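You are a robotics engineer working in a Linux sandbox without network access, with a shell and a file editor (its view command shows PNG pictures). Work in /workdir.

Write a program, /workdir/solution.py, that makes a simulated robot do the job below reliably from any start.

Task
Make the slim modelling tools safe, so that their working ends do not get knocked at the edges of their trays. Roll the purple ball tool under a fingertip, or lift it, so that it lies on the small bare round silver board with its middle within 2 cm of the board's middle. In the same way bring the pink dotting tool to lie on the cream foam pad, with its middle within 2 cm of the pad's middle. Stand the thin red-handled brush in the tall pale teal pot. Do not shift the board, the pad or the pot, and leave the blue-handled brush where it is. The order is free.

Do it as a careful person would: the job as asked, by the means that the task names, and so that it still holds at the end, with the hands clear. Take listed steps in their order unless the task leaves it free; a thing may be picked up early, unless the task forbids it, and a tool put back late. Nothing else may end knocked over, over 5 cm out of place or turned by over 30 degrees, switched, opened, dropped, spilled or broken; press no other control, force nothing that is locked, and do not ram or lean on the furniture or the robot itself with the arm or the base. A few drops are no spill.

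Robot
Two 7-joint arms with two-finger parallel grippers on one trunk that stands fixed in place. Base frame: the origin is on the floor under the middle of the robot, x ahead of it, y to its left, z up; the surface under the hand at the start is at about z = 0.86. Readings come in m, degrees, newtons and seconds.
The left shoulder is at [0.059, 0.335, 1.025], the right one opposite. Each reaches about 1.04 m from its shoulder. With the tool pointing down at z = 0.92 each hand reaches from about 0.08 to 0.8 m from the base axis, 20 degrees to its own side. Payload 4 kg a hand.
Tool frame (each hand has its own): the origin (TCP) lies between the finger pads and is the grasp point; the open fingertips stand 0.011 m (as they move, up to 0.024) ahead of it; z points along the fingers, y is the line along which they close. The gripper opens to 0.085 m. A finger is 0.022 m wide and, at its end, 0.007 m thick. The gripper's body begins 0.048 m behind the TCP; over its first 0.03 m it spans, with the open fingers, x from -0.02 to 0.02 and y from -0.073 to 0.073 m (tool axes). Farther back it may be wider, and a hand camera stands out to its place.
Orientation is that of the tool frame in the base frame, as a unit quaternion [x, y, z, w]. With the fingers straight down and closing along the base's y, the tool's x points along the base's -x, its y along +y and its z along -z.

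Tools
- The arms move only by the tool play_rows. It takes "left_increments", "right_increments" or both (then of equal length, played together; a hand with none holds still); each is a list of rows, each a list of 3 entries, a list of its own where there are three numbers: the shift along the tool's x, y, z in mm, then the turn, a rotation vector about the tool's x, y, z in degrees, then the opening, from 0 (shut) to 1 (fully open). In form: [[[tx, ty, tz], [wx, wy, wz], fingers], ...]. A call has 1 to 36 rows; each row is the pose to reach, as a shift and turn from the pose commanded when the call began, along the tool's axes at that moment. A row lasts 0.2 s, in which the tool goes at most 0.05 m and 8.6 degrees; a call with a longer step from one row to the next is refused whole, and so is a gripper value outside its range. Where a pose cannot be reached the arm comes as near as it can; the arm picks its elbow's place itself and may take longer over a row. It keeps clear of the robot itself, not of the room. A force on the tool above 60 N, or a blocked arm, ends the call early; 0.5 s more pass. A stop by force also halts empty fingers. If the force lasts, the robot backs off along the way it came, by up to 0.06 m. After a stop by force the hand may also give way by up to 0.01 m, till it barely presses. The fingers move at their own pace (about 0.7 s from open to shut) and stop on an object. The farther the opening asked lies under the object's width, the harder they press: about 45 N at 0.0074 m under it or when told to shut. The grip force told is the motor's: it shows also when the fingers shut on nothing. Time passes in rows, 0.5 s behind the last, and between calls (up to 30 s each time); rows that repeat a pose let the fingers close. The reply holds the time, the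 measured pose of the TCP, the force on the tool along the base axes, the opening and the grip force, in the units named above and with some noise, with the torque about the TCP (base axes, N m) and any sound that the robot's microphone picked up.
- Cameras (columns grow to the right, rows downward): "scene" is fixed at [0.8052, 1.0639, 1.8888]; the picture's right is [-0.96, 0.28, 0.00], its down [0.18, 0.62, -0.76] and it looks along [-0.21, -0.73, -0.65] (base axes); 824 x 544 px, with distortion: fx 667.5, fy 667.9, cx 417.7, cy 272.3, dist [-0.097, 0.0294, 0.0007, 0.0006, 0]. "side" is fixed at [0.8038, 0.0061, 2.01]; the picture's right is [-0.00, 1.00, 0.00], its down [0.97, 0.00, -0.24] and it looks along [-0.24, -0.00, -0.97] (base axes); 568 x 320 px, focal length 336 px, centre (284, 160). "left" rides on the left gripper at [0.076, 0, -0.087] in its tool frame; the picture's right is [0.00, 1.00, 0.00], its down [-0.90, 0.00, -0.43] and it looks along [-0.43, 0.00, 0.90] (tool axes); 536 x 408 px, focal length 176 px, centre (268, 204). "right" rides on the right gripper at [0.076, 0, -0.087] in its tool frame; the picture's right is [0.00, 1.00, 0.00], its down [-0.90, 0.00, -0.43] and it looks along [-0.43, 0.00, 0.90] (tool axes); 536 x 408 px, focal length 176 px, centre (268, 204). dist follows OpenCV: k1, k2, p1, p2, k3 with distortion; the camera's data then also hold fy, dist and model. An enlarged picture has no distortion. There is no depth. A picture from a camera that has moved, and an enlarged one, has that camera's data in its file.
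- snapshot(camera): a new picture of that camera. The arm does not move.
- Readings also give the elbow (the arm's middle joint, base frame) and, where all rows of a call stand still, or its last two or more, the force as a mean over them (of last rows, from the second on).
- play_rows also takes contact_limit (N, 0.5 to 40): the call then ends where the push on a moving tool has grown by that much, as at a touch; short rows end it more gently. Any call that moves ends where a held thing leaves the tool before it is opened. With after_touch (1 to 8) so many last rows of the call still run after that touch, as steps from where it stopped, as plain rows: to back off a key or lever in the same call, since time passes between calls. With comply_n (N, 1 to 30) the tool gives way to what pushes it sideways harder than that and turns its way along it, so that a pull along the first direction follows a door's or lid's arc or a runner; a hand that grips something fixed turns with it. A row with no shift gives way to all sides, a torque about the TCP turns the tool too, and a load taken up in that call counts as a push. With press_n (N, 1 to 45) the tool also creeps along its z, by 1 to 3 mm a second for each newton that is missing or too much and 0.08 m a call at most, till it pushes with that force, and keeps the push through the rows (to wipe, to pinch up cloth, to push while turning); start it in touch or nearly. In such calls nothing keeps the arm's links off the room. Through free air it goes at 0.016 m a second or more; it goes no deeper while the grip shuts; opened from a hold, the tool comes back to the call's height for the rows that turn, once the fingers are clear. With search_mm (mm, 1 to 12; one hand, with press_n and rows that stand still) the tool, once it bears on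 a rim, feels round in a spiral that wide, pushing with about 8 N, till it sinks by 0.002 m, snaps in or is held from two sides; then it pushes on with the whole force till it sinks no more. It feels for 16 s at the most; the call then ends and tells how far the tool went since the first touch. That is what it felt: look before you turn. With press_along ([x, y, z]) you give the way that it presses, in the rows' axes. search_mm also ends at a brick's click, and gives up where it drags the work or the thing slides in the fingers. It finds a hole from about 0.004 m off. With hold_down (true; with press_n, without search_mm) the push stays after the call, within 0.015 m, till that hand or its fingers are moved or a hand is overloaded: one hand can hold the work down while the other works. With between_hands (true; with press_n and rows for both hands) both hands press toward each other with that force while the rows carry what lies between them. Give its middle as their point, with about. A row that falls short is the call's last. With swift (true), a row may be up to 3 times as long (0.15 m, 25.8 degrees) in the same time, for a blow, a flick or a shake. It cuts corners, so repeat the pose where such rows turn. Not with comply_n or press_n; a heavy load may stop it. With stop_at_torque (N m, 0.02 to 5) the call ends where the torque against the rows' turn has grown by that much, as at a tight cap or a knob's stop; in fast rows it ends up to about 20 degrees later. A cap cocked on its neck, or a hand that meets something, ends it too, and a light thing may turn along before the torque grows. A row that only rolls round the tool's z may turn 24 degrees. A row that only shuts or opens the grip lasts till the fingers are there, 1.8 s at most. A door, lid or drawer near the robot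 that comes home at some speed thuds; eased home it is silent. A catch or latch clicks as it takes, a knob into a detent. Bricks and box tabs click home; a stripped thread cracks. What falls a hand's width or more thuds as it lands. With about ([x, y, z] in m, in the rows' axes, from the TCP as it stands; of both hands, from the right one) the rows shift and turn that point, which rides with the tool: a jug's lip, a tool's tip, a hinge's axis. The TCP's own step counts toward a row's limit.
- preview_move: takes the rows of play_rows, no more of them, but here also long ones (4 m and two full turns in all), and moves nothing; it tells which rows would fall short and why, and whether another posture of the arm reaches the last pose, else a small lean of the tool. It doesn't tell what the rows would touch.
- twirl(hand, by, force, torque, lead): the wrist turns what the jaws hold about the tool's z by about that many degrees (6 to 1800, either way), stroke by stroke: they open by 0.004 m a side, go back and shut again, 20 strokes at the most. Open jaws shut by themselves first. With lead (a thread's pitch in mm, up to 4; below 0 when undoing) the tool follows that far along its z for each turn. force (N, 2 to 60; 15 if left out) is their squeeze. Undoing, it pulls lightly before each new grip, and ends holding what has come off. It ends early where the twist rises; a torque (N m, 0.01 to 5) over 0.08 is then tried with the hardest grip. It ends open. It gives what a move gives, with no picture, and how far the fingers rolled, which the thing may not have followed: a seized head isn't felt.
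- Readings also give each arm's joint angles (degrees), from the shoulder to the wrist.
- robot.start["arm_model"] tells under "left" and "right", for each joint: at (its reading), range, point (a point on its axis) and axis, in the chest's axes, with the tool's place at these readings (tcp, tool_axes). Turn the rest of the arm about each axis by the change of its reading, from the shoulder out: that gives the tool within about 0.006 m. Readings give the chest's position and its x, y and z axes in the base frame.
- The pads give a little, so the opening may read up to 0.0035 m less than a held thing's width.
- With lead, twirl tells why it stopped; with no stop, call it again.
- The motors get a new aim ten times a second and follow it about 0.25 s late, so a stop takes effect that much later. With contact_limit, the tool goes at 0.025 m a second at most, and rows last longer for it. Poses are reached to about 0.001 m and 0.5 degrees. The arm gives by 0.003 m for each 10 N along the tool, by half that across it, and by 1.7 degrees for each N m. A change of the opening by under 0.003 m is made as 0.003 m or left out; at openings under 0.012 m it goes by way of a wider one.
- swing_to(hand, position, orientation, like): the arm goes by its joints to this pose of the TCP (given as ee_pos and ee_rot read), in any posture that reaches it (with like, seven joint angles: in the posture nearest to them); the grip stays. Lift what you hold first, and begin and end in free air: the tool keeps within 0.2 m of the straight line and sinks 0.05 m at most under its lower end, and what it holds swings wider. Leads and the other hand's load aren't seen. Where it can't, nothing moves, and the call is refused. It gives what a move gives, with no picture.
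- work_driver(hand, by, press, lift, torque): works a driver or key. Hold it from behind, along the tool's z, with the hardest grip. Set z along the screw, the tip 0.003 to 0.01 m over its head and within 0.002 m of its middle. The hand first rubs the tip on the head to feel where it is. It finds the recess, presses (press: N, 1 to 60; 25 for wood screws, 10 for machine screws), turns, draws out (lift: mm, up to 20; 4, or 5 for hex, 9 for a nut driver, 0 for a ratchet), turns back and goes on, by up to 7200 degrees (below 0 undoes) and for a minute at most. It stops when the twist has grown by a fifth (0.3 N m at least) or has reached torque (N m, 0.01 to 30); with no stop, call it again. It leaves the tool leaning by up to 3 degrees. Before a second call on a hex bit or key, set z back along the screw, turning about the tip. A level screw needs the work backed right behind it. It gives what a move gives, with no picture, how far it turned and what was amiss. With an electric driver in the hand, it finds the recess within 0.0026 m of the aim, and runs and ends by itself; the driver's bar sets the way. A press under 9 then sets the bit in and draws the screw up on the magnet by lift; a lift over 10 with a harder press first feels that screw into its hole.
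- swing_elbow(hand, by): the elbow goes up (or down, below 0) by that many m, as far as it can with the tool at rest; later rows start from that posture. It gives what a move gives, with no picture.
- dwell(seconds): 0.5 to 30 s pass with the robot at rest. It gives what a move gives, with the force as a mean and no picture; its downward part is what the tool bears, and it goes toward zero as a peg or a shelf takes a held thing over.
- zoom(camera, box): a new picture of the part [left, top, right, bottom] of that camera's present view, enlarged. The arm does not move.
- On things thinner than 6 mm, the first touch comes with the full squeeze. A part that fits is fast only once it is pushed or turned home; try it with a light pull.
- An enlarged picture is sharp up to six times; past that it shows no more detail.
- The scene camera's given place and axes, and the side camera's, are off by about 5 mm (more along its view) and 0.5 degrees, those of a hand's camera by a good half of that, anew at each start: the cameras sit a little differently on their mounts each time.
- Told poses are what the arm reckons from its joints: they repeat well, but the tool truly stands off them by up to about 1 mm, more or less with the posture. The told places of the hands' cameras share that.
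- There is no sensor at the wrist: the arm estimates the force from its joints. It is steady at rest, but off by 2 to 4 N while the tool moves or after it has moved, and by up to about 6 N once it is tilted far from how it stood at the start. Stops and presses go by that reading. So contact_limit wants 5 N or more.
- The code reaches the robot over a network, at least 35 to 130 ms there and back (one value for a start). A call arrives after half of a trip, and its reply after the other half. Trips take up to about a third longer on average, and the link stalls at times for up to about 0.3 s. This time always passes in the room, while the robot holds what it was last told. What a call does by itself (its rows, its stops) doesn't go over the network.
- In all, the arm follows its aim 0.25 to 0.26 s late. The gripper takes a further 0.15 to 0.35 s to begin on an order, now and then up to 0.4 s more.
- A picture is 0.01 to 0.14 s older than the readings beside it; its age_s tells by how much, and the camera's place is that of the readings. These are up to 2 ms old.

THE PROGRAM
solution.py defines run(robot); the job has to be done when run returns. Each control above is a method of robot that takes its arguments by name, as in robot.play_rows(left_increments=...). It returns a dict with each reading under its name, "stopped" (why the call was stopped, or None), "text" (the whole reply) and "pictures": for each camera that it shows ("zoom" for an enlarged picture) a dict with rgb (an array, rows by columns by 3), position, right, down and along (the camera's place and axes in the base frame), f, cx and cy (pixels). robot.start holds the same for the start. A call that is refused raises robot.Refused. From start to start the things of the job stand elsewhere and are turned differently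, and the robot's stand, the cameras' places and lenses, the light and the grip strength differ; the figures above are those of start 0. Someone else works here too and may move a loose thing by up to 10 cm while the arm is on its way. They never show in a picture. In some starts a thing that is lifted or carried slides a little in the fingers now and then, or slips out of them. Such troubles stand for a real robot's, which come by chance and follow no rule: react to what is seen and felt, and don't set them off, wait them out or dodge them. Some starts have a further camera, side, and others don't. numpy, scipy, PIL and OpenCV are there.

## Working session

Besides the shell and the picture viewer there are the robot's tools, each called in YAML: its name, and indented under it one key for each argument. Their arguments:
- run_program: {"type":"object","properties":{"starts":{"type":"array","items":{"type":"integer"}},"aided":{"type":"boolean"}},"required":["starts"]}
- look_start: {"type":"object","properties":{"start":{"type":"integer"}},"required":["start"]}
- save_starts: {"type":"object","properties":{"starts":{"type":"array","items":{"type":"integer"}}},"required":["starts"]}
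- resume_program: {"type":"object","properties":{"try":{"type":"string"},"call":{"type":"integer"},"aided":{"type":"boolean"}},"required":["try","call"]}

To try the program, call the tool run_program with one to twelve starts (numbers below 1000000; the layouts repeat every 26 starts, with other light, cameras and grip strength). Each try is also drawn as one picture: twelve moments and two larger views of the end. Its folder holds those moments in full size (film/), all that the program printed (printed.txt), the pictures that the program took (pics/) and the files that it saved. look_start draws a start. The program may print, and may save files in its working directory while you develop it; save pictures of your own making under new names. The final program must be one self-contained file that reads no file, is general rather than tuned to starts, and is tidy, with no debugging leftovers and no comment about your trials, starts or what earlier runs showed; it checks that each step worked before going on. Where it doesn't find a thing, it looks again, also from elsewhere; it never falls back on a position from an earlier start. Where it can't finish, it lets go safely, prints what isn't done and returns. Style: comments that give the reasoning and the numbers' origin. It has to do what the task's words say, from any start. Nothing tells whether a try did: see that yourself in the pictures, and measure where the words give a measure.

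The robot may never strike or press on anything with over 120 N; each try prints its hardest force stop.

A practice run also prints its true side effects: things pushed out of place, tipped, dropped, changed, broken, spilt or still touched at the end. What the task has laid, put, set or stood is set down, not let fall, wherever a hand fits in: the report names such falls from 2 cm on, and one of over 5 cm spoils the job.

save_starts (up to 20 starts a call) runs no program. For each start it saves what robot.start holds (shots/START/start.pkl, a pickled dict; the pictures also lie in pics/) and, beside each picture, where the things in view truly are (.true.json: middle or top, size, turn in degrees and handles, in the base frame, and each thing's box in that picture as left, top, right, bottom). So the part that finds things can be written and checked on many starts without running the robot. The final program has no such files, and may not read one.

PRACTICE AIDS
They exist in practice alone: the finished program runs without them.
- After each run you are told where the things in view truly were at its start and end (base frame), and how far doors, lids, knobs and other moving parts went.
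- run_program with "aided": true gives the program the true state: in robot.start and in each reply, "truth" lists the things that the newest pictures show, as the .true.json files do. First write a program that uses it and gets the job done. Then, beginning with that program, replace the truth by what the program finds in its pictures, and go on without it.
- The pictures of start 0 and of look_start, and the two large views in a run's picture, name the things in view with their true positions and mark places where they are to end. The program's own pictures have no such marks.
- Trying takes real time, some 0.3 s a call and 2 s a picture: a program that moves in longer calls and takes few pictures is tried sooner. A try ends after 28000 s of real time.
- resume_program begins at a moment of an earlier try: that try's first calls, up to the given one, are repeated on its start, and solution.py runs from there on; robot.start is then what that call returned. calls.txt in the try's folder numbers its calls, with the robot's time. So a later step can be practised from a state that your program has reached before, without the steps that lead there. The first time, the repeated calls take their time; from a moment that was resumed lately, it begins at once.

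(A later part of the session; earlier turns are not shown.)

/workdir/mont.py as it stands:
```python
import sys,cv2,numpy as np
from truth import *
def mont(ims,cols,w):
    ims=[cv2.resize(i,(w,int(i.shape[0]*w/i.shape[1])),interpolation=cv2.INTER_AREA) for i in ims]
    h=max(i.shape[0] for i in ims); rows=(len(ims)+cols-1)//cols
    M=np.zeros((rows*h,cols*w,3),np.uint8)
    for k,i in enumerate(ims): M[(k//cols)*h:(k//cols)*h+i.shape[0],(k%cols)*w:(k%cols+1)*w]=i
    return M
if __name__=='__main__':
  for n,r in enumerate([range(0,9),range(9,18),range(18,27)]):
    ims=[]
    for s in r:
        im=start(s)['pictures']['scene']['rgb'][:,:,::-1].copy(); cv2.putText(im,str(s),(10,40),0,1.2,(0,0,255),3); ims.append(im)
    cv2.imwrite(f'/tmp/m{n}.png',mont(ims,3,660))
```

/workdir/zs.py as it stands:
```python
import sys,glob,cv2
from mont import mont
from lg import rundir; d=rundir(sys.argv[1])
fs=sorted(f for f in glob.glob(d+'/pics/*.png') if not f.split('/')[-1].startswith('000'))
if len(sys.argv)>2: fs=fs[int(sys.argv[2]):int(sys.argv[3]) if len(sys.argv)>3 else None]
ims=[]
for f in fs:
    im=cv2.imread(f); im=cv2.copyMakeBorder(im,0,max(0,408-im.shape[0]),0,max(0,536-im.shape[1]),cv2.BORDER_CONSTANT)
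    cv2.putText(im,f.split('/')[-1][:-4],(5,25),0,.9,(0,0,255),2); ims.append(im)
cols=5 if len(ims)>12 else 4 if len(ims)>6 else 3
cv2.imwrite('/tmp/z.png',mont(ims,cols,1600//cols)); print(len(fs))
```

run_program:
  starts: [522,524,526,528,530,532,535,537,538,540,542,545]

```text
start 522: the program ran to its end; ended at 180 s after 103 calls; force stops 0; side effects: none; picture: runs/023_start522/film.png
truly, at the start (base frame, m): ball tool middle [0.6, 0.297, 0.877], turned -27.0 degrees; small cake board middle [0.582, 0.261, 0.866], turned -27.0 degrees; dotting tool middle [0.571, -0.049, 0.877], turned -90.0 degrees; cream drying pad top [0.6, -0.02, 0.872], turned -90.0 degrees; dusting brush middle [0.625, -0.349, 0.865], turned -95.0 degrees; brush pot top [0.527, -0.309, 0.868], turned -27.0 degrees; brush pot middle [0.527, -0.309, 0.908], turned -27.0 degrees; drying pad middle [0.6, -0.02, 0.866], turned -90.0 degrees
truly, at the end (base frame, m): ball tool middle [0.582, 0.26, 0.877], turned -27.0 degrees; small cake board middle [0.582, 0.261, 0.866], turned -27.0 degrees; dotting tool middle [0.601, -0.017, 0.877], turned -90.0 degrees; cream drying pad top [0.6, -0.02, 0.872], turned -90.0 degrees; dusting brush middle [0.539, -0.339, 0.963], turned -67.0 degrees; brush pot top [0.527, -0.309, 0.868], turned -27.0 degrees; brush pot middle [0.527, -0.309, 0.908], turned -27.0 degrees; display cake middle [0.855, -0.485, 0.992], turned -90.0 degrees
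truly, parts that move: plunger button slides from 0 (shut) to 5 (open) mm: -0 at the start, -0 to -0 on the way, -0 at the end; turntable plate turns from 0 (shut) to 360 (open) degrees: -0 at the start, -0 to -0 on the way, -0 at the end

start 524: the program ran to its end; ended at 231 s after 120 calls; force stops 0; side effects: none; picture: runs/023_start524/film.png
truly, at the start (base frame, m): ball tool middle [0.512, 0.347, 0.877], turned -103.0 degrees; small cake board middle [0.473, 0.355, 0.866], turned -103.0 degrees; dotting tool middle [0.454, 0.053, 0.877], turned -90.0 degrees; cream drying pad top [0.45, 0.08, 0.872], turned -90.0 degrees; dusting brush middle [0.631, -0.245, 0.865], turned -1.0 degrees; brush pot top [0.316, -0.135, 0.868], turned 63.0 degrees; brush pot middle [0.316, -0.135, 0.908], turned 63.0 degrees; drying pad middle [0.45, 0.08, 0.866], turned -90.0 degrees; glue brush middle [0.685, -0.185, 0.865], turned -2.0 degrees; sugar roof panel middle [0.71, -0.01, 0.865], turned -90.0 degrees; display cake middle [0.705, -0.385, 0.992], turned -90.0 degrees; sugar roof panel middle [0.72, 0.08, 0.865], turned -90.0 degrees; display board middle [0.705, -0.385, 0.937], turned -90.0 degrees; sugar blossom middle [0.645, 0.335, 0.877], turned -90.0 degrees; turntable plate middle [0.705, -0.385, 0.925], turned to -0.0 degrees (shut 0.0, open 360.0); sugar blossom middle [0.648, 0.368, 0.877], turned -67.0 degrees
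truly, at the end (base frame, m): ball tool middle [0.474, 0.352, 0.877], turned -103.0 degrees; small cake board middle [0.473, 0.355, 0.866], turned -103.0 degrees; dotting tool middle [0.451, 0.079, 0.877], turned -90.0 degrees; cream drying pad top [0.45, 0.08, 0.872], turned -90.0 degrees; dusting brush middle [0.302, -0.106, 0.962], turned 114.0 degrees; brush pot top [0.316, -0.135, 0.868], turned 63.0 degrees; display cake middle [0.705, -0.385, 0.992], turned -90.0 degrees; sugar perch middle [0.652, 0.445, 0.88], turned -90.0 degrees; display board middle [0.705, -0.385, 0.937], turned -90.0 degrees; sugar blossom middle [0.646, 0.401, 0.877], turned -44.0 degrees; sponge middle [0.61, -0.59, 0.876]; turntable plate middle [0.705, -0.385, 0.925], turned to -0.0 degrees (shut 0.0, open 360.0); sugar blossom middle [0.648, 0.368, 0.877], turned -67.0 degrees; sugar blossom middle [0.645, 0.335, 0.877], turned -90.0 degrees; drying pad middle [0.685, 0.395, 0.869], turned -94.0 degrees; gum paste sheet middle [0.64, 0.61, 0.872]
truly, parts that move: turntable plate turns from 0 (shut) to 360 (open) degrees: -0 at the start, -0 to -0 on the way, -0 at the end

start 526: the program ran to its end; ended at 215 s after 120 calls; force stops 0; side effects: none; picture: runs/023_start526/film.png
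truly, at the start (base frame, m): ball tool middle [0.495, 0.197, 0.877], turned -162.0 degrees; small cake board middle [0.481, 0.235, 0.866], turned -162.0 degrees; dotting tool middle [0.428, 0.015, 0.877], turned -90.0 degrees; cream drying pad top [0.45, 0.03, 0.872], turned -90.0 degrees; dusting brush middle [0.69, -0.195, 0.865], turned 1.0 degrees; brush pot top [0.324, -0.309, 0.868], turned -128.0 degrees; brush pot middle [0.324, -0.309, 0.908], turned -128.0 degrees; display cake middle [0.705, -0.435, 0.992], turned -90.0 degrees; drying pad middle [0.45, 0.03, 0.866], turned -90.0 degrees; glue brush middle [0.685, -0.235, 0.865], turned -2.0 degrees; display board middle [0.705, -0.435, 0.937], turned -90.0 degrees; turntable plate middle [0.705, -0.435, 0.925], turned to -0.0 degrees (shut 0.0, open 360.0); cake turntable middle [0.705, -0.435, 0.888], turned -90.0 degrees; sugar roof panel middle [0.71, -0.06, 0.865], turned -90.0 degrees; sugar bird middle [0.707, 0.293, 0.877], turned -82.0 degrees; drying pad middle [0.685, 0.345, 0.869], turned -94.0 degrees
truly, at the end (base frame, m): ball tool middle [0.481, 0.234, 0.877], turned -162.0 degrees; small cake board middle [0.481, 0.235, 0.866], turned -162.0 degrees; dotting tool middle [0.448, 0.033, 0.877], turned -93.0 degrees; cream drying pad top [0.45, 0.03, 0.872], turned -90.0 degrees; dusting brush middle [0.336, -0.339, 0.963], turned -66.0 degrees; brush pot top [0.324, -0.309, 0.868], turned -128.0 degrees; display cake middle [0.705, -0.435, 0.992], turned -90.0 degrees; brush pot middle [0.324, -0.309, 0.908], turned -128.0 degrees; display board middle [0.705, -0.435, 0.937], turned -90.0 degrees; turntable plate middle [0.705, -0.435, 0.925], turned to -0.0 degrees (shut 0.0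, open 360.0); gum paste sheet middle [0.64, 0.56, 0.872]; sponge middle [0.61, -0.64, 0.876]; cake turntable middle [0.705, -0.435, 0.888], turned -90.0 degrees; drying pad middle [0.685, 0.345, 0.869], turned -94.0 degrees; rolling board middle [0.645, 0.615, 0.865], turned -88.0 degrees; sugar disc middle [0.71, 0.347, 0.876], turned -90.0 degrees
truly, parts that move: turntable plate turns from 0 (shut) to 360 (open) degrees: -0 at the start, -0 to -0 on the way, -0 at the end

start 528: the program ran to its end; ended at 211 s after 118 calls; force stops 0; side effects: none; picture: runs/023_start528/film.png
truly, at the start (base frame, m): ball tool middle [0.553, 0.174, 0.877], turned 23.0 degrees; small cake board middle [0.569, 0.138, 0.866], turned 23.0 degrees; dotting tool middle [0.523, -0.046, 0.877], turned -90.0 degrees; cream drying pad top [0.55, -0.07, 0.872], turned -90.0 degrees; dusting brush middle [0.79, -0.295, 0.865], turned 1.0 degrees; brush pot top [0.532, -0.396, 0.868], turned -168.0 degrees; drying pad middle [0.55, -0.07, 0.866], turned -90.0 degrees; brush pot middle [0.532, -0.396, 0.908], turned -168.0 degrees
truly, at the end (base frame, m): ball tool middle [0.57, 0.138, 0.877], turned 23.0 degrees; small cake board middle [0.569, 0.138, 0.866], turned 23.0 degrees; dotting tool middle [0.55, -0.073, 0.877], turned -90.0 degrees; cream drying pad top [0.55, -0.07, 0.872], turned -90.0 degrees; dusting brush middle [0.547, -0.368, 0.962], turned 63.0 degrees; brush pot top [0.532, -0.396, 0.868], turned -168.0 degrees; brush pot middle [0.532, -0.396, 0.908], turned -168.0 degrees; display cake middle [0.805, -0.535, 0.992], turned -90.0 degrees; gum paste sheet middle [0.74, 0.46, 0.872]; rolling board middle [0.745,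 0.515, 0.865], turned -89.0 degrees; display board middle [0.805, -0.535, 0.937], turned -90.0 degrees; gum paste ball middle [0.75, 0.58, 0.884]; turntable plate middle [0.805, -0.535, 0.925], turned to -0.0 degrees (shut 0.0, open 360.0)
truly, parts that move: turntable plate turns from 0 (shut) to 360 (open) degrees: -0 at the start, -0 to -0 on the way, -0 at the end

start 530: the program ran to its end; ended at 209 s after 119 calls; force stops 0; side effects: none; picture: runs/023_start530/film.png
truly, at the start (base frame, m): ball tool middle [0.486, 0.16, 0.877], turned -64.0 degrees; small cake board middle [0.45, 0.142, 0.866], turned -64.0 degrees; dotting tool middle [0.451, -0.1, 0.877], turned -90.0 degrees; cream drying pad top [0.5, -0.12, 0.872], turned -90.0 degrees; dusting brush middle [0.74, -0.345, 0.865], turned 1.0 degrees; brush pot top [0.524, -0.404, 0.868], turned -155.0 degrees; brush pot middle [0.524, -0.404, 0.908], turned -155.0 degrees; drying pad middle [0.5, -0.12, 0.866], turned -90.0 degrees
truly, at the end (base frame, m): ball tool middle [0.45, 0.143, 0.877], turned -64.0 degrees; small cake board middle [0.45, 0.142, 0.866], turned -64.0 degrees; dotting tool middle [0.499, -0.122, 0.877], turned -90.0 degrees; cream drying pad top [0.5, -0.12, 0.872], turned -90.0 degrees; dusting brush middle [0.541, -0.377, 0.963], turned 58.0 degrees; brush pot top [0.524, -0.404, 0.868], turned -155.0 degrees; brush pot middle [0.524, -0.404, 0.908], turned -155.0 degrees; display cake middle [0.755, -0.585, 0.992], turned -90.0 degrees; gum paste sheet middle [0.69, 0.41, 0.872]; gum paste ball middle [0.7, 0.53, 0.884]; rolling board middle [0.695, 0.465, 0.865], turned -89.0 degrees; dried paste offcut middle [0.641, 0.624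, 0.862], turned -55.0 degrees; kitchen scale tare button middle [0.624, 0.68, 0.879], slid to -0.0 (shut 0.0, open 0.002); display board middle [0.755, -0.585, 0.937], turned -90.0 degrees; turntable plate middle [0.755, -0.585, 0.925], turned to -0.0 degrees (shut 0.0, open 360.0); glue brush middle [0.735, -0.385, 0.865], turned -2.0 degrees
truly, parts that move: kitchen scale tare button slides from 0 (shut) to 2 (open) mm: -0 at the start, -0 to -0 on the way, -0 at the end; turntable plate turns from 0 (shut) to 360 (open) degrees: -0 at the start, -0 to -0 on the way, -0 at the end

start 532: the program ran to its end; ended at 209 s after 118 calls; force stops 0; side effects: none; picture: runs/023_start532/film.png
truly, at the start (base frame, m): ball tool middle [0.443, 0.344, 0.877], turned -78.0 degrees; small cake board middle [0.404, 0.334, 0.866], turned -78.0 degrees; dotting tool middle [0.405, -0.02, 0.877], turned -90.0 degrees; cream drying pad top [0.45, -0.02, 0.872], turned -90.0 degrees; dusting brush middle [0.69, -0.245, 0.865], turned 1.0 degrees; brush pot top [0.409, -0.37, 0.868], turned 161.0 degrees; brush pot middle [0.409, -0.37, 0.908], turned 161.0 degrees; drying pad middle [0.45, -0.02, 0.866], turned -90.0 degrees; sugar blossom middle [0.645, 0.235, 0.877], turned -90.0 degrees; sugar blossom middle [0.648, 0.268, 0.877], turned -67.0 degrees; sugar blossom middle [0.646, 0.301, 0.877], turned -44.0 degrees; drying pad middle [0.685, 0.295, 0.869], turned -94.0 degrees; sugar bird middle [0.707, 0.243, 0.877], turned -82.0 degrees; sugar disc middle [0.71, 0.297, 0.876], turned -90.0 degrees; sugar heart middle [0.712, 0.35, 0.876], turned -102.0 degrees
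truly, at the end (base frame, m): ball tool middle [0.404, 0.336, 0.877], turned -78.0 degrees; small cake board middle [0.404, 0.334, 0.866], turned -78.0 degrees; dotting tool middle [0.451, -0.022, 0.877], turned -91.0 degrees; cream drying pad top [0.45, -0.02, 0.872], turned -90.0 degrees; dusting brush middle [0.424, -0.342, 0.963], turned 63.0 degrees; brush pot top [0.409, -0.37, 0.868], turned 161.0 degrees; brush pot middle [0.409, -0.37, 0.908], turned 161.0 degrees; display cake middle [0.705, -0.485, 0.992], turned -90.0 degrees; display board middle [0.705, -0.485, 0.937], turned -90.0 degrees; turntable plate middle [0.705, -0.485, 0.925], turned to -0.0 degrees (shut 0.0, open 360.0); gum paste sheet middle [0.64, 0.51, 0.872]; rolling board middle [0.645, 0.565, 0.865], turned -89.0 degrees; sugar blossom middle [0.646, 0.301, 0.877], turned -44.0 degrees; cake turntable middle [0.705, -0.485, 0.888], turned -90.0 degrees; gum paste ball middle [0.65, 0.63, 0.884]; sugar blossom middle [0.648, 0.268, 0.877], turned -67.0 degrees
truly, parts that move: turntable plate turns from 0 (shut) to 360 (open) degrees: -0 at the start, -0 to -0 on the way, -0 at the end

start 535: the program ran to its end; ended at 209 s after 120 calls; force stops 0; side effects: none; picture: runs/023_start535/film.png
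truly, at the start (base frame, m): ball tool middle [0.472, 0.332, 0.877], turned -145.0 degrees; small cake board middle [0.448, 0.364, 0.866], turned -145.0 degrees; dotting tool middle [0.455, 0.08, 0.877], turned -90.0 degrees; cream drying pad top [0.5, 0.08, 0.872], turned -90.0 degrees; dusting brush middle [0.673, -0.253, 0.865], turned 5.0 degrees; brush pot top [0.449, -0.34, 0.868], turned 169.0 degrees; brush pot middle [0.449, -0.34, 0.908], turned 169.0 degrees; drying pad middle [0.5, 0.08, 0.866], turned -90.0 degrees; glue brush middle [0.735, -0.185, 0.865], turned -2.0 degrees; sugar roof panel middle [0.76, -0.01, 0.865], turned -90.0 degrees; display cake middle [0.755, -0.385, 0.992], turned -90.0 degrees; display board middle [0.755, -0.385, 0.937], turned -90.0 degrees; sugar roof panel middle [0.77, 0.08, 0.865], turned -90.0 degrees; turntable plate middle [0.755, -0.385, 0.925], turned to -0.0 degrees (shut 0.0, open 360.0)
truly, at the end (base frame, m): ball tool middle [0.45, 0.365, 0.877], turned -146.0 degrees; small cake board middle [0.448, 0.364, 0.866], turned -145.0 degrees; dotting tool middle [0.5, 0.079, 0.877], turned -90.0 degrees; cream drying pad top [0.5, 0.08, 0.872], turned -90.0 degrees; dusting brush middle [0.462, -0.311, 0.962], turned 67.0 degrees; brush pot top [0.449, -0.34, 0.868], turned 170.0 degrees; brush pot middle [0.449, -0.34, 0.908], turned 170.0 degrees; display cake middle [0.755, -0.385, 0.992], turned -90.0 degrees; sponge middle [0.66, -0.59, 0.876]; display board middle [0.755, -0.385, 0.937], turned -90.0 degrees; turntable plate middle [0.755, -0.385, 0.925], turned to -0.0 degrees (shut 0.0, open 360.0); gum paste sheet middle [0.69, 0.61, 0.872]; drying pad middle [0.735, 0.395, 0.869], turned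 -94.0 degrees; cake turntable middle [0.755, -0.385, 0.888], turned -90.0 degrees; sugar heart middle [0.762, 0.45, 0.876], turned -102.0 degrees; sugar disc middle [0.76, 0.397, 0.876], turned -90.0 degrees
truly, parts that move: turntable plate turns from 0 (shut) to 360 (open) degrees: -0 at the start, -0 to -0 on the way, -0 at the end

start 537: the program ran to its end; ended at 243 s after 137 calls; force stops 0; side effects: none; picture: runs/023_start537/film.png
truly, at the start (base frame, m): ball tool middle [0.559, 0.119, 0.877], turned -97.0 degrees; small cake board middle [0.519, 0.123, 0.866], turned -97.0 degrees; dotting tool middle [0.478, -0.07, 0.877], turned -90.0 degrees; cream drying pad top [0.5, -0.07, 0.872], turned -90.0 degrees; dusting brush middle [0.74, -0.295, 0.865], turned 1.0 degrees; brush pot top [0.416, -0.446, 0.868], turned 42.0 degrees; brush pot middle [0.416, -0.446, 0.908], turned 42.0 degrees; display cake middle [0.755, -0.535, 0.992], turned -90.0 degrees; drying pad middle [0.5, -0.07, 0.866], turned -90.0 degrees; glue brush middle [0.735, -0.335, 0.865], turned -2.0 degrees; display board middle [0.755, -0.535, 0.937], turned -90.0 degrees; turntable plate middle [0.755, -0.535, 0.925], turned to -0.0 degrees (shut 0.0, open 360.0); cake turntable middle [0.755, -0.535, 0.888], turned -90.0 degrees; sugar roof panel middle [0.76, -0.16, 0.865], turned -90.0 degrees
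truly, at the end (base frame, m): ball tool middle [0.519, 0.124, 0.877], turned -98.0 degrees; small cake board middle [0.519, 0.123, 0.866], turned -97.0 degrees; dotting tool middle [0.5, -0.068, 0.877], turned -90.0 degrees; cream drying pad top [0.5, -0.07, 0.872], turned -90.0 degrees; dusting brush middle [0.435, -0.42, 0.963], turned 52.0 degrees; brush pot top [0.416, -0.446, 0.868], turned 42.0 degrees; brush pot middle [0.416, -0.446, 0.908], turned 42.0 degrees; display cake middle [0.755, -0.535, 0.992], turned -90.0 degrees; gum paste sheet middle [0.69, 0.46, 0.872]; display board middle [0.755, -0.535, 0.937], turned -90.0 degrees; rolling board middle [0.695, 0.515, 0.865], turned -89.0 degrees; turntable plate middle [0.755, -0.535, 0.925], turned to -0.0 degrees (shut 0.0, open 360.0); gum paste ball middle [0.7, 0.58, 0.884]; dried paste offcut middle [0.641, 0.674, 0.862], turned -55.0 degrees; cake turntable middle [0.755, -0.535, 0.888], turned -90.0 degrees; kitchen scale tare button middle [0.624, 0.73, 0.879], slid to -0.0 (shut 0.0, open 0.002)
truly, parts that move: turntable plate turns from 0 (shut) to 360 (open) degrees: -0 at the start, -0 to -0 on the way, -0 at the end; kitchen scale tare button slides from 0 (shut) to 2 (open) mm: -0 at the start, -0 to -0 on the way, -0 at the end
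trying again, as it slipped out of the fingers

start 538: the program ran to its end; ended at 209 s after 120 calls; force stops 0; side effects: none; picture: runs/023_start538/film.png
truly, at the start (base frame, m): ball tool middle [0.554, 0.22, 0.877], turned 105.0 degrees; small cake board middle [0.592, 0.231, 0.866], turned 105.0 degrees; dotting tool middle [0.514, -0.143, 0.877], turned -90.0 degrees; cream drying pad top [0.55, -0.12, 0.872], turned -90.0 degrees; dusting brush middle [0.786, -0.337, 0.865], turned 178.0 degrees; brush pot top [0.613, -0.394, 0.868], turned 1.0 degrees; brush pot middle [0.613, -0.394, 0.908], turned 1.0 degrees; drying pad middle [0.55, -0.12, 0.866], turned -90.0 degrees; drying pad middle [0.785, 0.195, 0.869], turned -94.0 degrees; sugar bird middle [0.807, 0.143, 0.877], turned -82.0 degrees; sugar disc middle [0.81, 0.197, 0.876], turned -90.0 degrees; glue brush middle [0.785, -0.385, 0.865], turned -2.0 degrees
truly, at the end (base frame, m): ball tool middle [0.593, 0.228, 0.877], turned 105.0 degrees; small cake board middle [0.592, 0.231, 0.866], turned 105.0 degrees; dotting tool middle [0.553, -0.12, 0.877], turned -90.0 degrees; cream drying pad top [0.55, -0.12, 0.872], turned -90.0 degrees; dusting brush middle [0.621, -0.425, 0.962], turned -76.0 degrees; brush pot top [0.613, -0.394, 0.868], turned 1.0 degrees; brush pot middle [0.613, -0.394, 0.908], turned 1.0 degrees; gum paste sheet middle [0.74, 0.41, 0.872]; gum paste ball middle [0.75, 0.53, 0.884]; display cake middle [0.805, -0.585, 0.992], turned -90.0 degrees; rolling board middle [0.745, 0.465, 0.865], turned -89.0 degrees; dried paste offcut middle [0.691, 0.624, 0.862], turned -55.0 degrees; kitchen scale tare button middle [0.674, 0.68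, 0.879], slid to -0.0 (shut 0.0, open 0.002); display board middle [0.805, -0.585, 0.937], turned -90.0 degrees
truly, parts that move: kitchen scale tare button slides from 0 (shut) to 2 (open) mm: -0 at the start, -0 to -0 on the way, -0 at the end; turntable plate turns from 0 (shut) to 360 (open) degrees: -0 at the start, -0 to -0 on the way, -0 at the end

start 540: the program ran to its end; ended at 201 s after 119 calls; force stops 0; side effects: none; picture: runs/023_start540/film.png
truly, at the start (base frame, m): ball tool middle [0.424, 0.238, 0.877], turned 164.0 degrees; small cake board middle [0.434, 0.277, 0.866], turned 164.0 degrees; dotting tool middle [0.365, -0.104, 0.877], turned -90.0 degrees; cream drying pad top [0.4, -0.07, 0.872], turned -90.0 degrees; dusting brush middle [0.64, -0.295, 0.865], turned 1.0 degrees; brush pot top [0.444, -0.401, 0.868], turned 43.0 degrees; brush pot middle [0.444, -0.401, 0.908], turned 43.0 degrees; drying pad middle [0.4, -0.07, 0.866], turned -90.0 degrees; sugar blossom middle [0.595, 0.185, 0.877], turned -90.0 degrees; glue brush middle [0.635, -0.335, 0.865], turned -2.0 degrees; sugar roof panel middle [0.66, -0.16, 0.865], turned -90.0 degrees; sugar blossom middle [0.598, 0.218, 0.877], turned -67.0 degrees; sugar blossom middle [0.596, 0.251, 0.877], turned -44.0 degrees; sugar perch middle [0.602, 0.295, 0.88], turned -90.0 degrees; sugar bird middle [0.657, 0.193, 0.877], turned -82.0 degrees; sugar roof panel middle [0.67, -0.07, 0.865], turned -90.0 degrees
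truly, at the end (base frame, m): ball tool middle [0.438, 0.276, 0.877], turned 164.0 degrees; small cake board middle [0.434, 0.277, 0.866], turned 164.0 degrees; dotting tool middle [0.4, -0.072, 0.877], turned -90.0 degrees; cream drying pad top [0.4, -0.07, 0.872], turned -90.0 degrees; dusting brush middle [0.446, -0.433, 0.962], turned -85.0 degrees; brush pot top [0.444, -0.401, 0.868], turned 43.0 degrees; brush pot middle [0.444, -0.401, 0.908], turned 43.0 degrees; display cake middle [0.655, -0.535, 0.992], turned -90.0 degrees; display board middle [0.655, -0.535, 0.937], turned -90.0 degrees; gum paste sheet middle [0.59, 0.46, 0.872]; turntable plate middle [0.655, -0.535, 0.925], turned to -0.0 degrees (shut 0.0, open 360.0); rolling board middle [0.595, 0.515, 0.865], turned -89.0 degrees; gum paste ball middle [0.6, 0.58, 0.884]; sugar perch middle [0.602, 0.295, 0.88], turned -90.0 degrees; cake turntable middle [0.655, -0.535, 0.888], turned -90.0 degrees; glue brush middle [0.635, -0.335, 0.865], turned -2.0 degrees
truly, parts that move: turntable plate turns from 0 (shut) to 360 (open) degrees: -0 at the start, -0 to -0 on the way, -0 at the end

start 542: the program ran to its end; ended at 223 s after 121 calls; force stops 0; side effects: none; picture: runs/023_start542/film.png
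truly, at the start (base frame, m): ball tool middle [0.415, 0.319, 0.877], turned 175.0 degrees; small cake board middle [0.417, 0.359, 0.866], turned 175.0 degrees; dotting tool middle [0.347, 0.052, 0.877], turned -90.0 degrees; cream drying pad top [0.4, 0.08, 0.872], turned -90.0 degrees; dusting brush middle [0.621, -0.243, 0.865], turned 176.0 degrees; brush pot top [0.368, -0.152, 0.868], turned -85.0 degrees; brush pot middle [0.368, -0.152, 0.908], turned -85.0 degrees; drying pad middle [0.4, 0.08, 0.866], turned -90.0 degrees; drying pad middle [0.635, 0.395, 0.869], turned -94.0 degrees; glue brush middle [0.635, -0.185, 0.865], turned -2.0 degrees; sugar bird middle [0.657, 0.343, 0.877], turned -82.0 degrees; sugar disc middle [0.66, 0.397, 0.876], turned -90.0 degrees; sugar roof panel middle [0.66, -0.01, 0.865], turned -90.0 degrees; sugar heart middle [0.662, 0.45, 0.876], turned -102.0 degrees; display cake middle [0.655, -0.385, 0.992], turned -90.0 degrees; sugar roof panel middle [0.67, 0.08, 0.865], turned -90.0 degrees
truly, at the end (base frame, m): ball tool middle [0.419, 0.356, 0.877], turned 175.0 degrees; small cake board middle [0.417, 0.359, 0.866], turned 175.0 degrees; dotting tool middle [0.401, 0.078, 0.877], turned -90.0 degrees; cream drying pad top [0.4, 0.08, 0.872], turned -90.0 degrees; dusting brush middle [0.393, -0.172, 0.963], turned -38.0 degrees; brush pot top [0.368, -0.152, 0.868], turned -85.0 degrees; display cake middle [0.655, -0.385, 0.992], turned -90.0 degrees; display board middle [0.655, -0.385, 0.937], turned -90.0 degrees; turntable plate middle [0.655, -0.385, 0.925], turned to -0.0 degrees (shut 0.0, open 360.0); sponge middle [0.56, -0.59, 0.876]; drying pad middle [0.635, 0.395, 0.869], turned -94.0 degrees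; sugar heart middle [0.662, 0.45, 0.876], turned -102.0 degrees; gum paste sheet middle [0.59, 0.61, 0.872]; cake turntable middle [0.655, -0.385, 0.888], turned -90.0 degrees; sugar disc middle [0.66, 0.397, 0.876], turned -90.0 degrees; sugar bird middle [0.657, 0.343, 0.877], turned -82.0 degrees
truly, parts that move: turntable plate turns from 0 (shut) to 360 (open) degrees: -0 at the start, -0 to -0 on the way, -0 at the end; plunger button slides from 0 (shut) to 5 (open) mm: -0 at the start, -0 to -0 on the way, -0 at the end

start 545: the program ran to its end; ended at 187 s after 103 calls; force stops 0; side effects: none; picture: runs/023_start545/film.png
truly, at the start (base frame, m): ball tool middle [0.391, 0.084, 0.877], turned -131.0 degrees; small cake board middle [0.36, 0.109, 0.866], turned -131.0 degrees; dotting tool middle [0.368, -0.133, 0.877], turned -90.0 degrees; cream drying pad top [0.4, -0.12, 0.872], turned -90.0 degrees; dusting brush middle [0.683, -0.347, 0.865], turned 179.0 degrees; brush pot top [0.471, -0.564, 0.868], turned -97.0 degrees; brush pot middle [0.471, -0.564, 0.908], turned -97.0 degrees; display cake middle [0.655, -0.585, 0.992], turned -90.0 degrees; display board middle [0.655, -0.585, 0.937], turned -90.0 degrees; turntable plate middle [0.655, -0.585, 0.925], turned to -0.0 degrees (shut 0.0, open 360.0); glue brush middle [0.635, -0.385, 0.865], turned -2.0 degrees; sugar bird middle [0.657, 0.143, 0.877], turned -82.0 degrees; cake turntable middle [0.655, -0.585, 0.888], turned -90.0 degrees; drying pad middle [0.635, 0.195, 0.869], turned -94.0 degrees; sugar disc middle [0.66, 0.197, 0.876], turned -90.0 degrees; sugar roof panel middle [0.67, -0.12, 0.865], turned -90.0 degrees
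truly, at the end (base frame, m): ball tool middle [0.362, 0.111, 0.877], turned -131.0 degrees; small cake board middle [0.36, 0.109, 0.866], turned -131.0 degrees; dotting tool middle [0.401, -0.122, 0.877], turned -90.0 degrees; cream drying pad top [0.4, -0.12, 0.872], turned -90.0 degrees; dusting brush middle [0.468, -0.596, 0.962], turned -97.0 degrees; brush pot top [0.471, -0.564, 0.868], turned -97.0 degrees; brush pot middle [0.471, -0.564, 0.908], turned -97.0 degrees; display cake middle [0.655, -0.585, 0.992], turned -90.0 degrees; gum paste sheet middle [0.59, 0.41, 0.872]; gum paste ball middle [0.6, 0.53, 0.884]; rolling board middle [0.595, 0.465, 0.865], turned -89.0 degrees; display board middle [0.655, -0.585, 0.937], turned -90.0 degrees; turntable plate middle [0.655, -0.585, 0.925], turned to -0.0 degrees (shut 0.0, open 360.0); dried paste offcut middle [0.541, 0.624, 0.862], turned -55.0 degrees; glue brush middle [0.635, -0.385, 0.865], turned -2.0 degrees; kitchen scale tare button middle [0.524, 0.68, 0.879], slid to -0.0 (shut 0.0, open 0.002)
truly, parts that move: turntable plate turns from 0 (shut) to 360 (open) degrees: -0 at the start, -0 to -0 on the way, -0 at the end; kitchen scale tare button slides from 0 (shut) to 2 (open) mm: -0 at the start, -0 to -0 on the way, -0 at the end
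```

```bash
cd /workdir && python zs.py 023_start537 8 24 && cp /tmp/z.png /tmp/z537.png && python zs.py 020_start121 8 24 && cp /tmp/z.png /tmp/z121.png; cut -c1-100 runs/023_start537/calls.txt | sed -n 52,95p | tr '\n' ';'; ls runs/023_start537 runs/023_start537/film
```

```text
16
16
52 105.0 s zoom;53 105.6 s snapshot;54 107.6 s preview_move;55 108.0 s preview_move;56 109.2 s play_rows;57 110.8 s play_rows;58 113.2 s play_rows;59 113.3 s zoom;60 114.7 s play_rows;61 118.9 s play_rows;62 120.7 s play_rows;63 121.9 s play_rows;64 124.3 s play_rows;65 124.4 s preview_move;66 128.0 s play_rows;67 128.1 s zoom;68 128.5 s snapshot;69 128.6 s preview_move;70 131.8 s play_rows;71 131.9 s zoom;72 132.5 s snapshot;73 133.5 s preview_move;74 133.9 s preview_move;75 135.5 s play_rows;76 136.9 s play_rows;77 139.3 s play_rows;78 139.4 s zoom;79 140.8 s play_rows;80 145.0 s play_rows;81 146.6 s play_rows;82 148.0 s play_rows;83 149.4 s play_rows;84 153.8 s play_rows;85 155.2 s play_rows;86 158.5 s play_rows;87 160.3 s play_rows;88 161.7 s play_rows;89 164.1 s play_rows;90 164.2 s preview_move;91 169.2 s play_rows;92 169.2 s zoom;93 169.6 s snapshot;94 169.7 s preview_move;95 171.7 s play_rows;runs/023_start537:
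calls.txt
film
film.png
pics
printed.txt
solution.py

runs/023_start537/film:
00_0s.png
01_25s.png
02_37s.png
03_57s.png
04_77s.png
05_97s.png
06_108s.png
07_128s.png
08_154s.png
09_182s.png
10_208s.png
11_243s.png
```

View /tmp/z537.png

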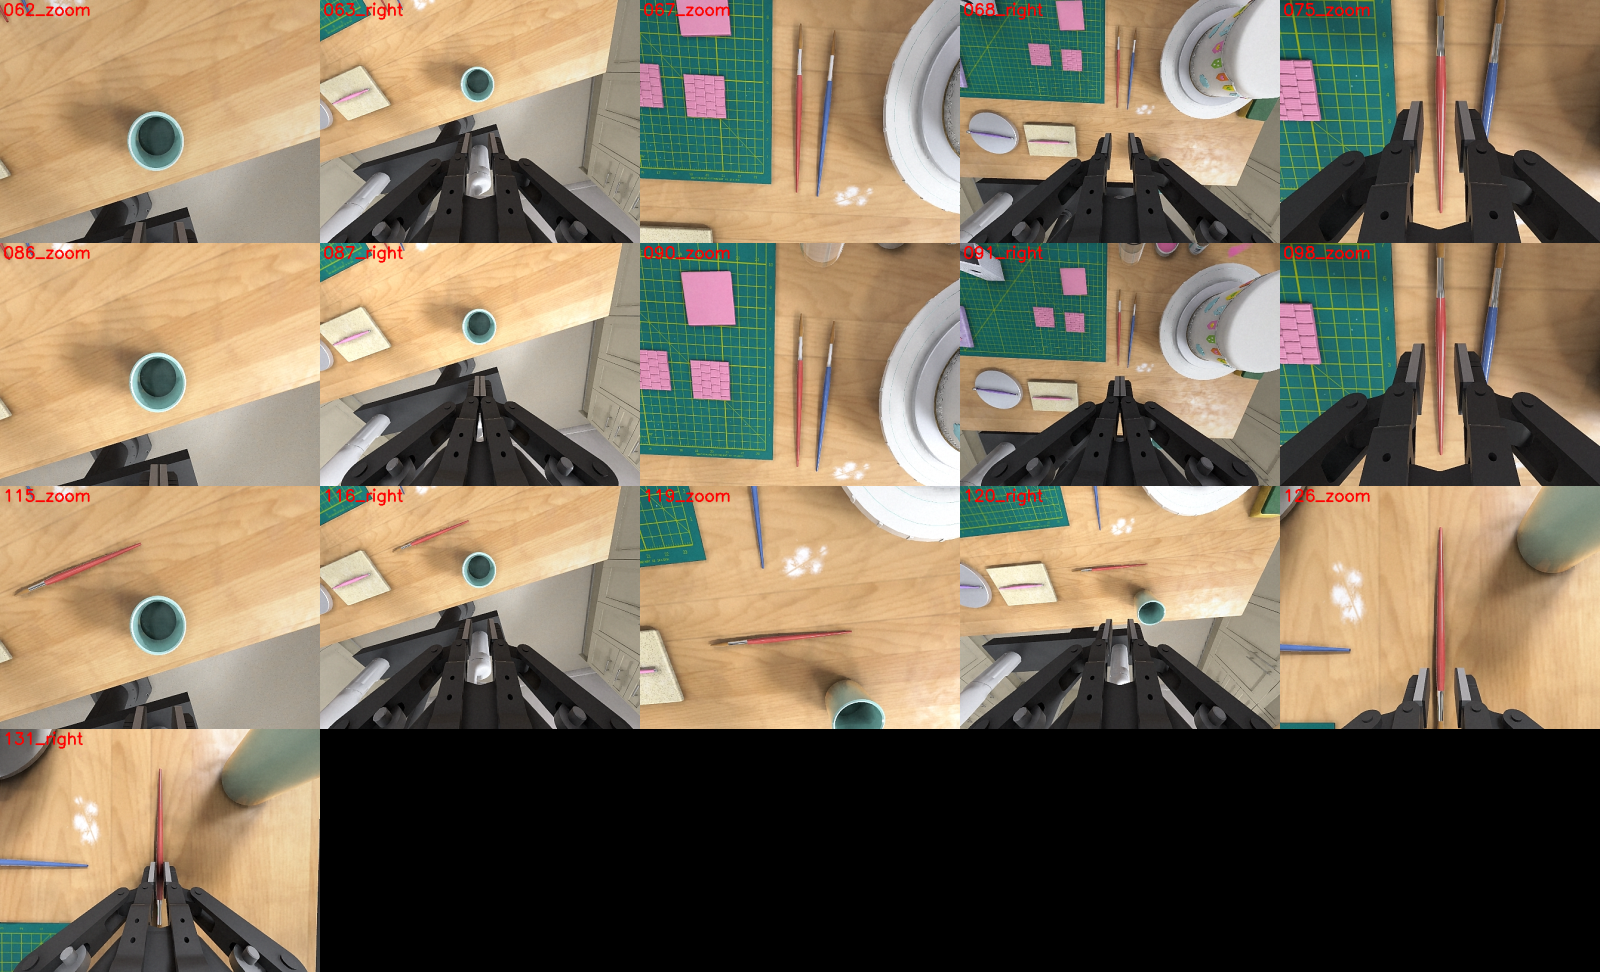

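```bash
cd /workdir && cmp solution.py runs/023_start545/solution.py && echo "delivered = tested"; grep -H . runs/018_*/printed.txt runs/02[0-3]_*/printed.txt; ls -d runs/018_* runs/02[0-3]_* | wc -l; grep -nEi "open\(|pickle|truth|imwrite|debug|trial|earlier run|start [0-9]" solution.py; grep -n "^import\|^from\|print(" solution.py
```

```text
delivered = tested
runs/018_start104/printed.txt:trying again, as it slipped out of the fingers
runs/020_start121/printed.txt:trying again, as it slipped out of the fingers
runs/023_start537/printed.txt:trying again, as it slipped out of the fingers
50
10:from contextlib import suppress
11:from dataclasses import dataclass
12:from itertools import islice
14:import cv2
15:import numpy as np
16:from scipy.optimize import least_squares
17:from scipy.spatial.transform import Rotation
1205:                print(f"trying again, as {trouble}")
1226:            print(f"NOT DONE: {name}")
```

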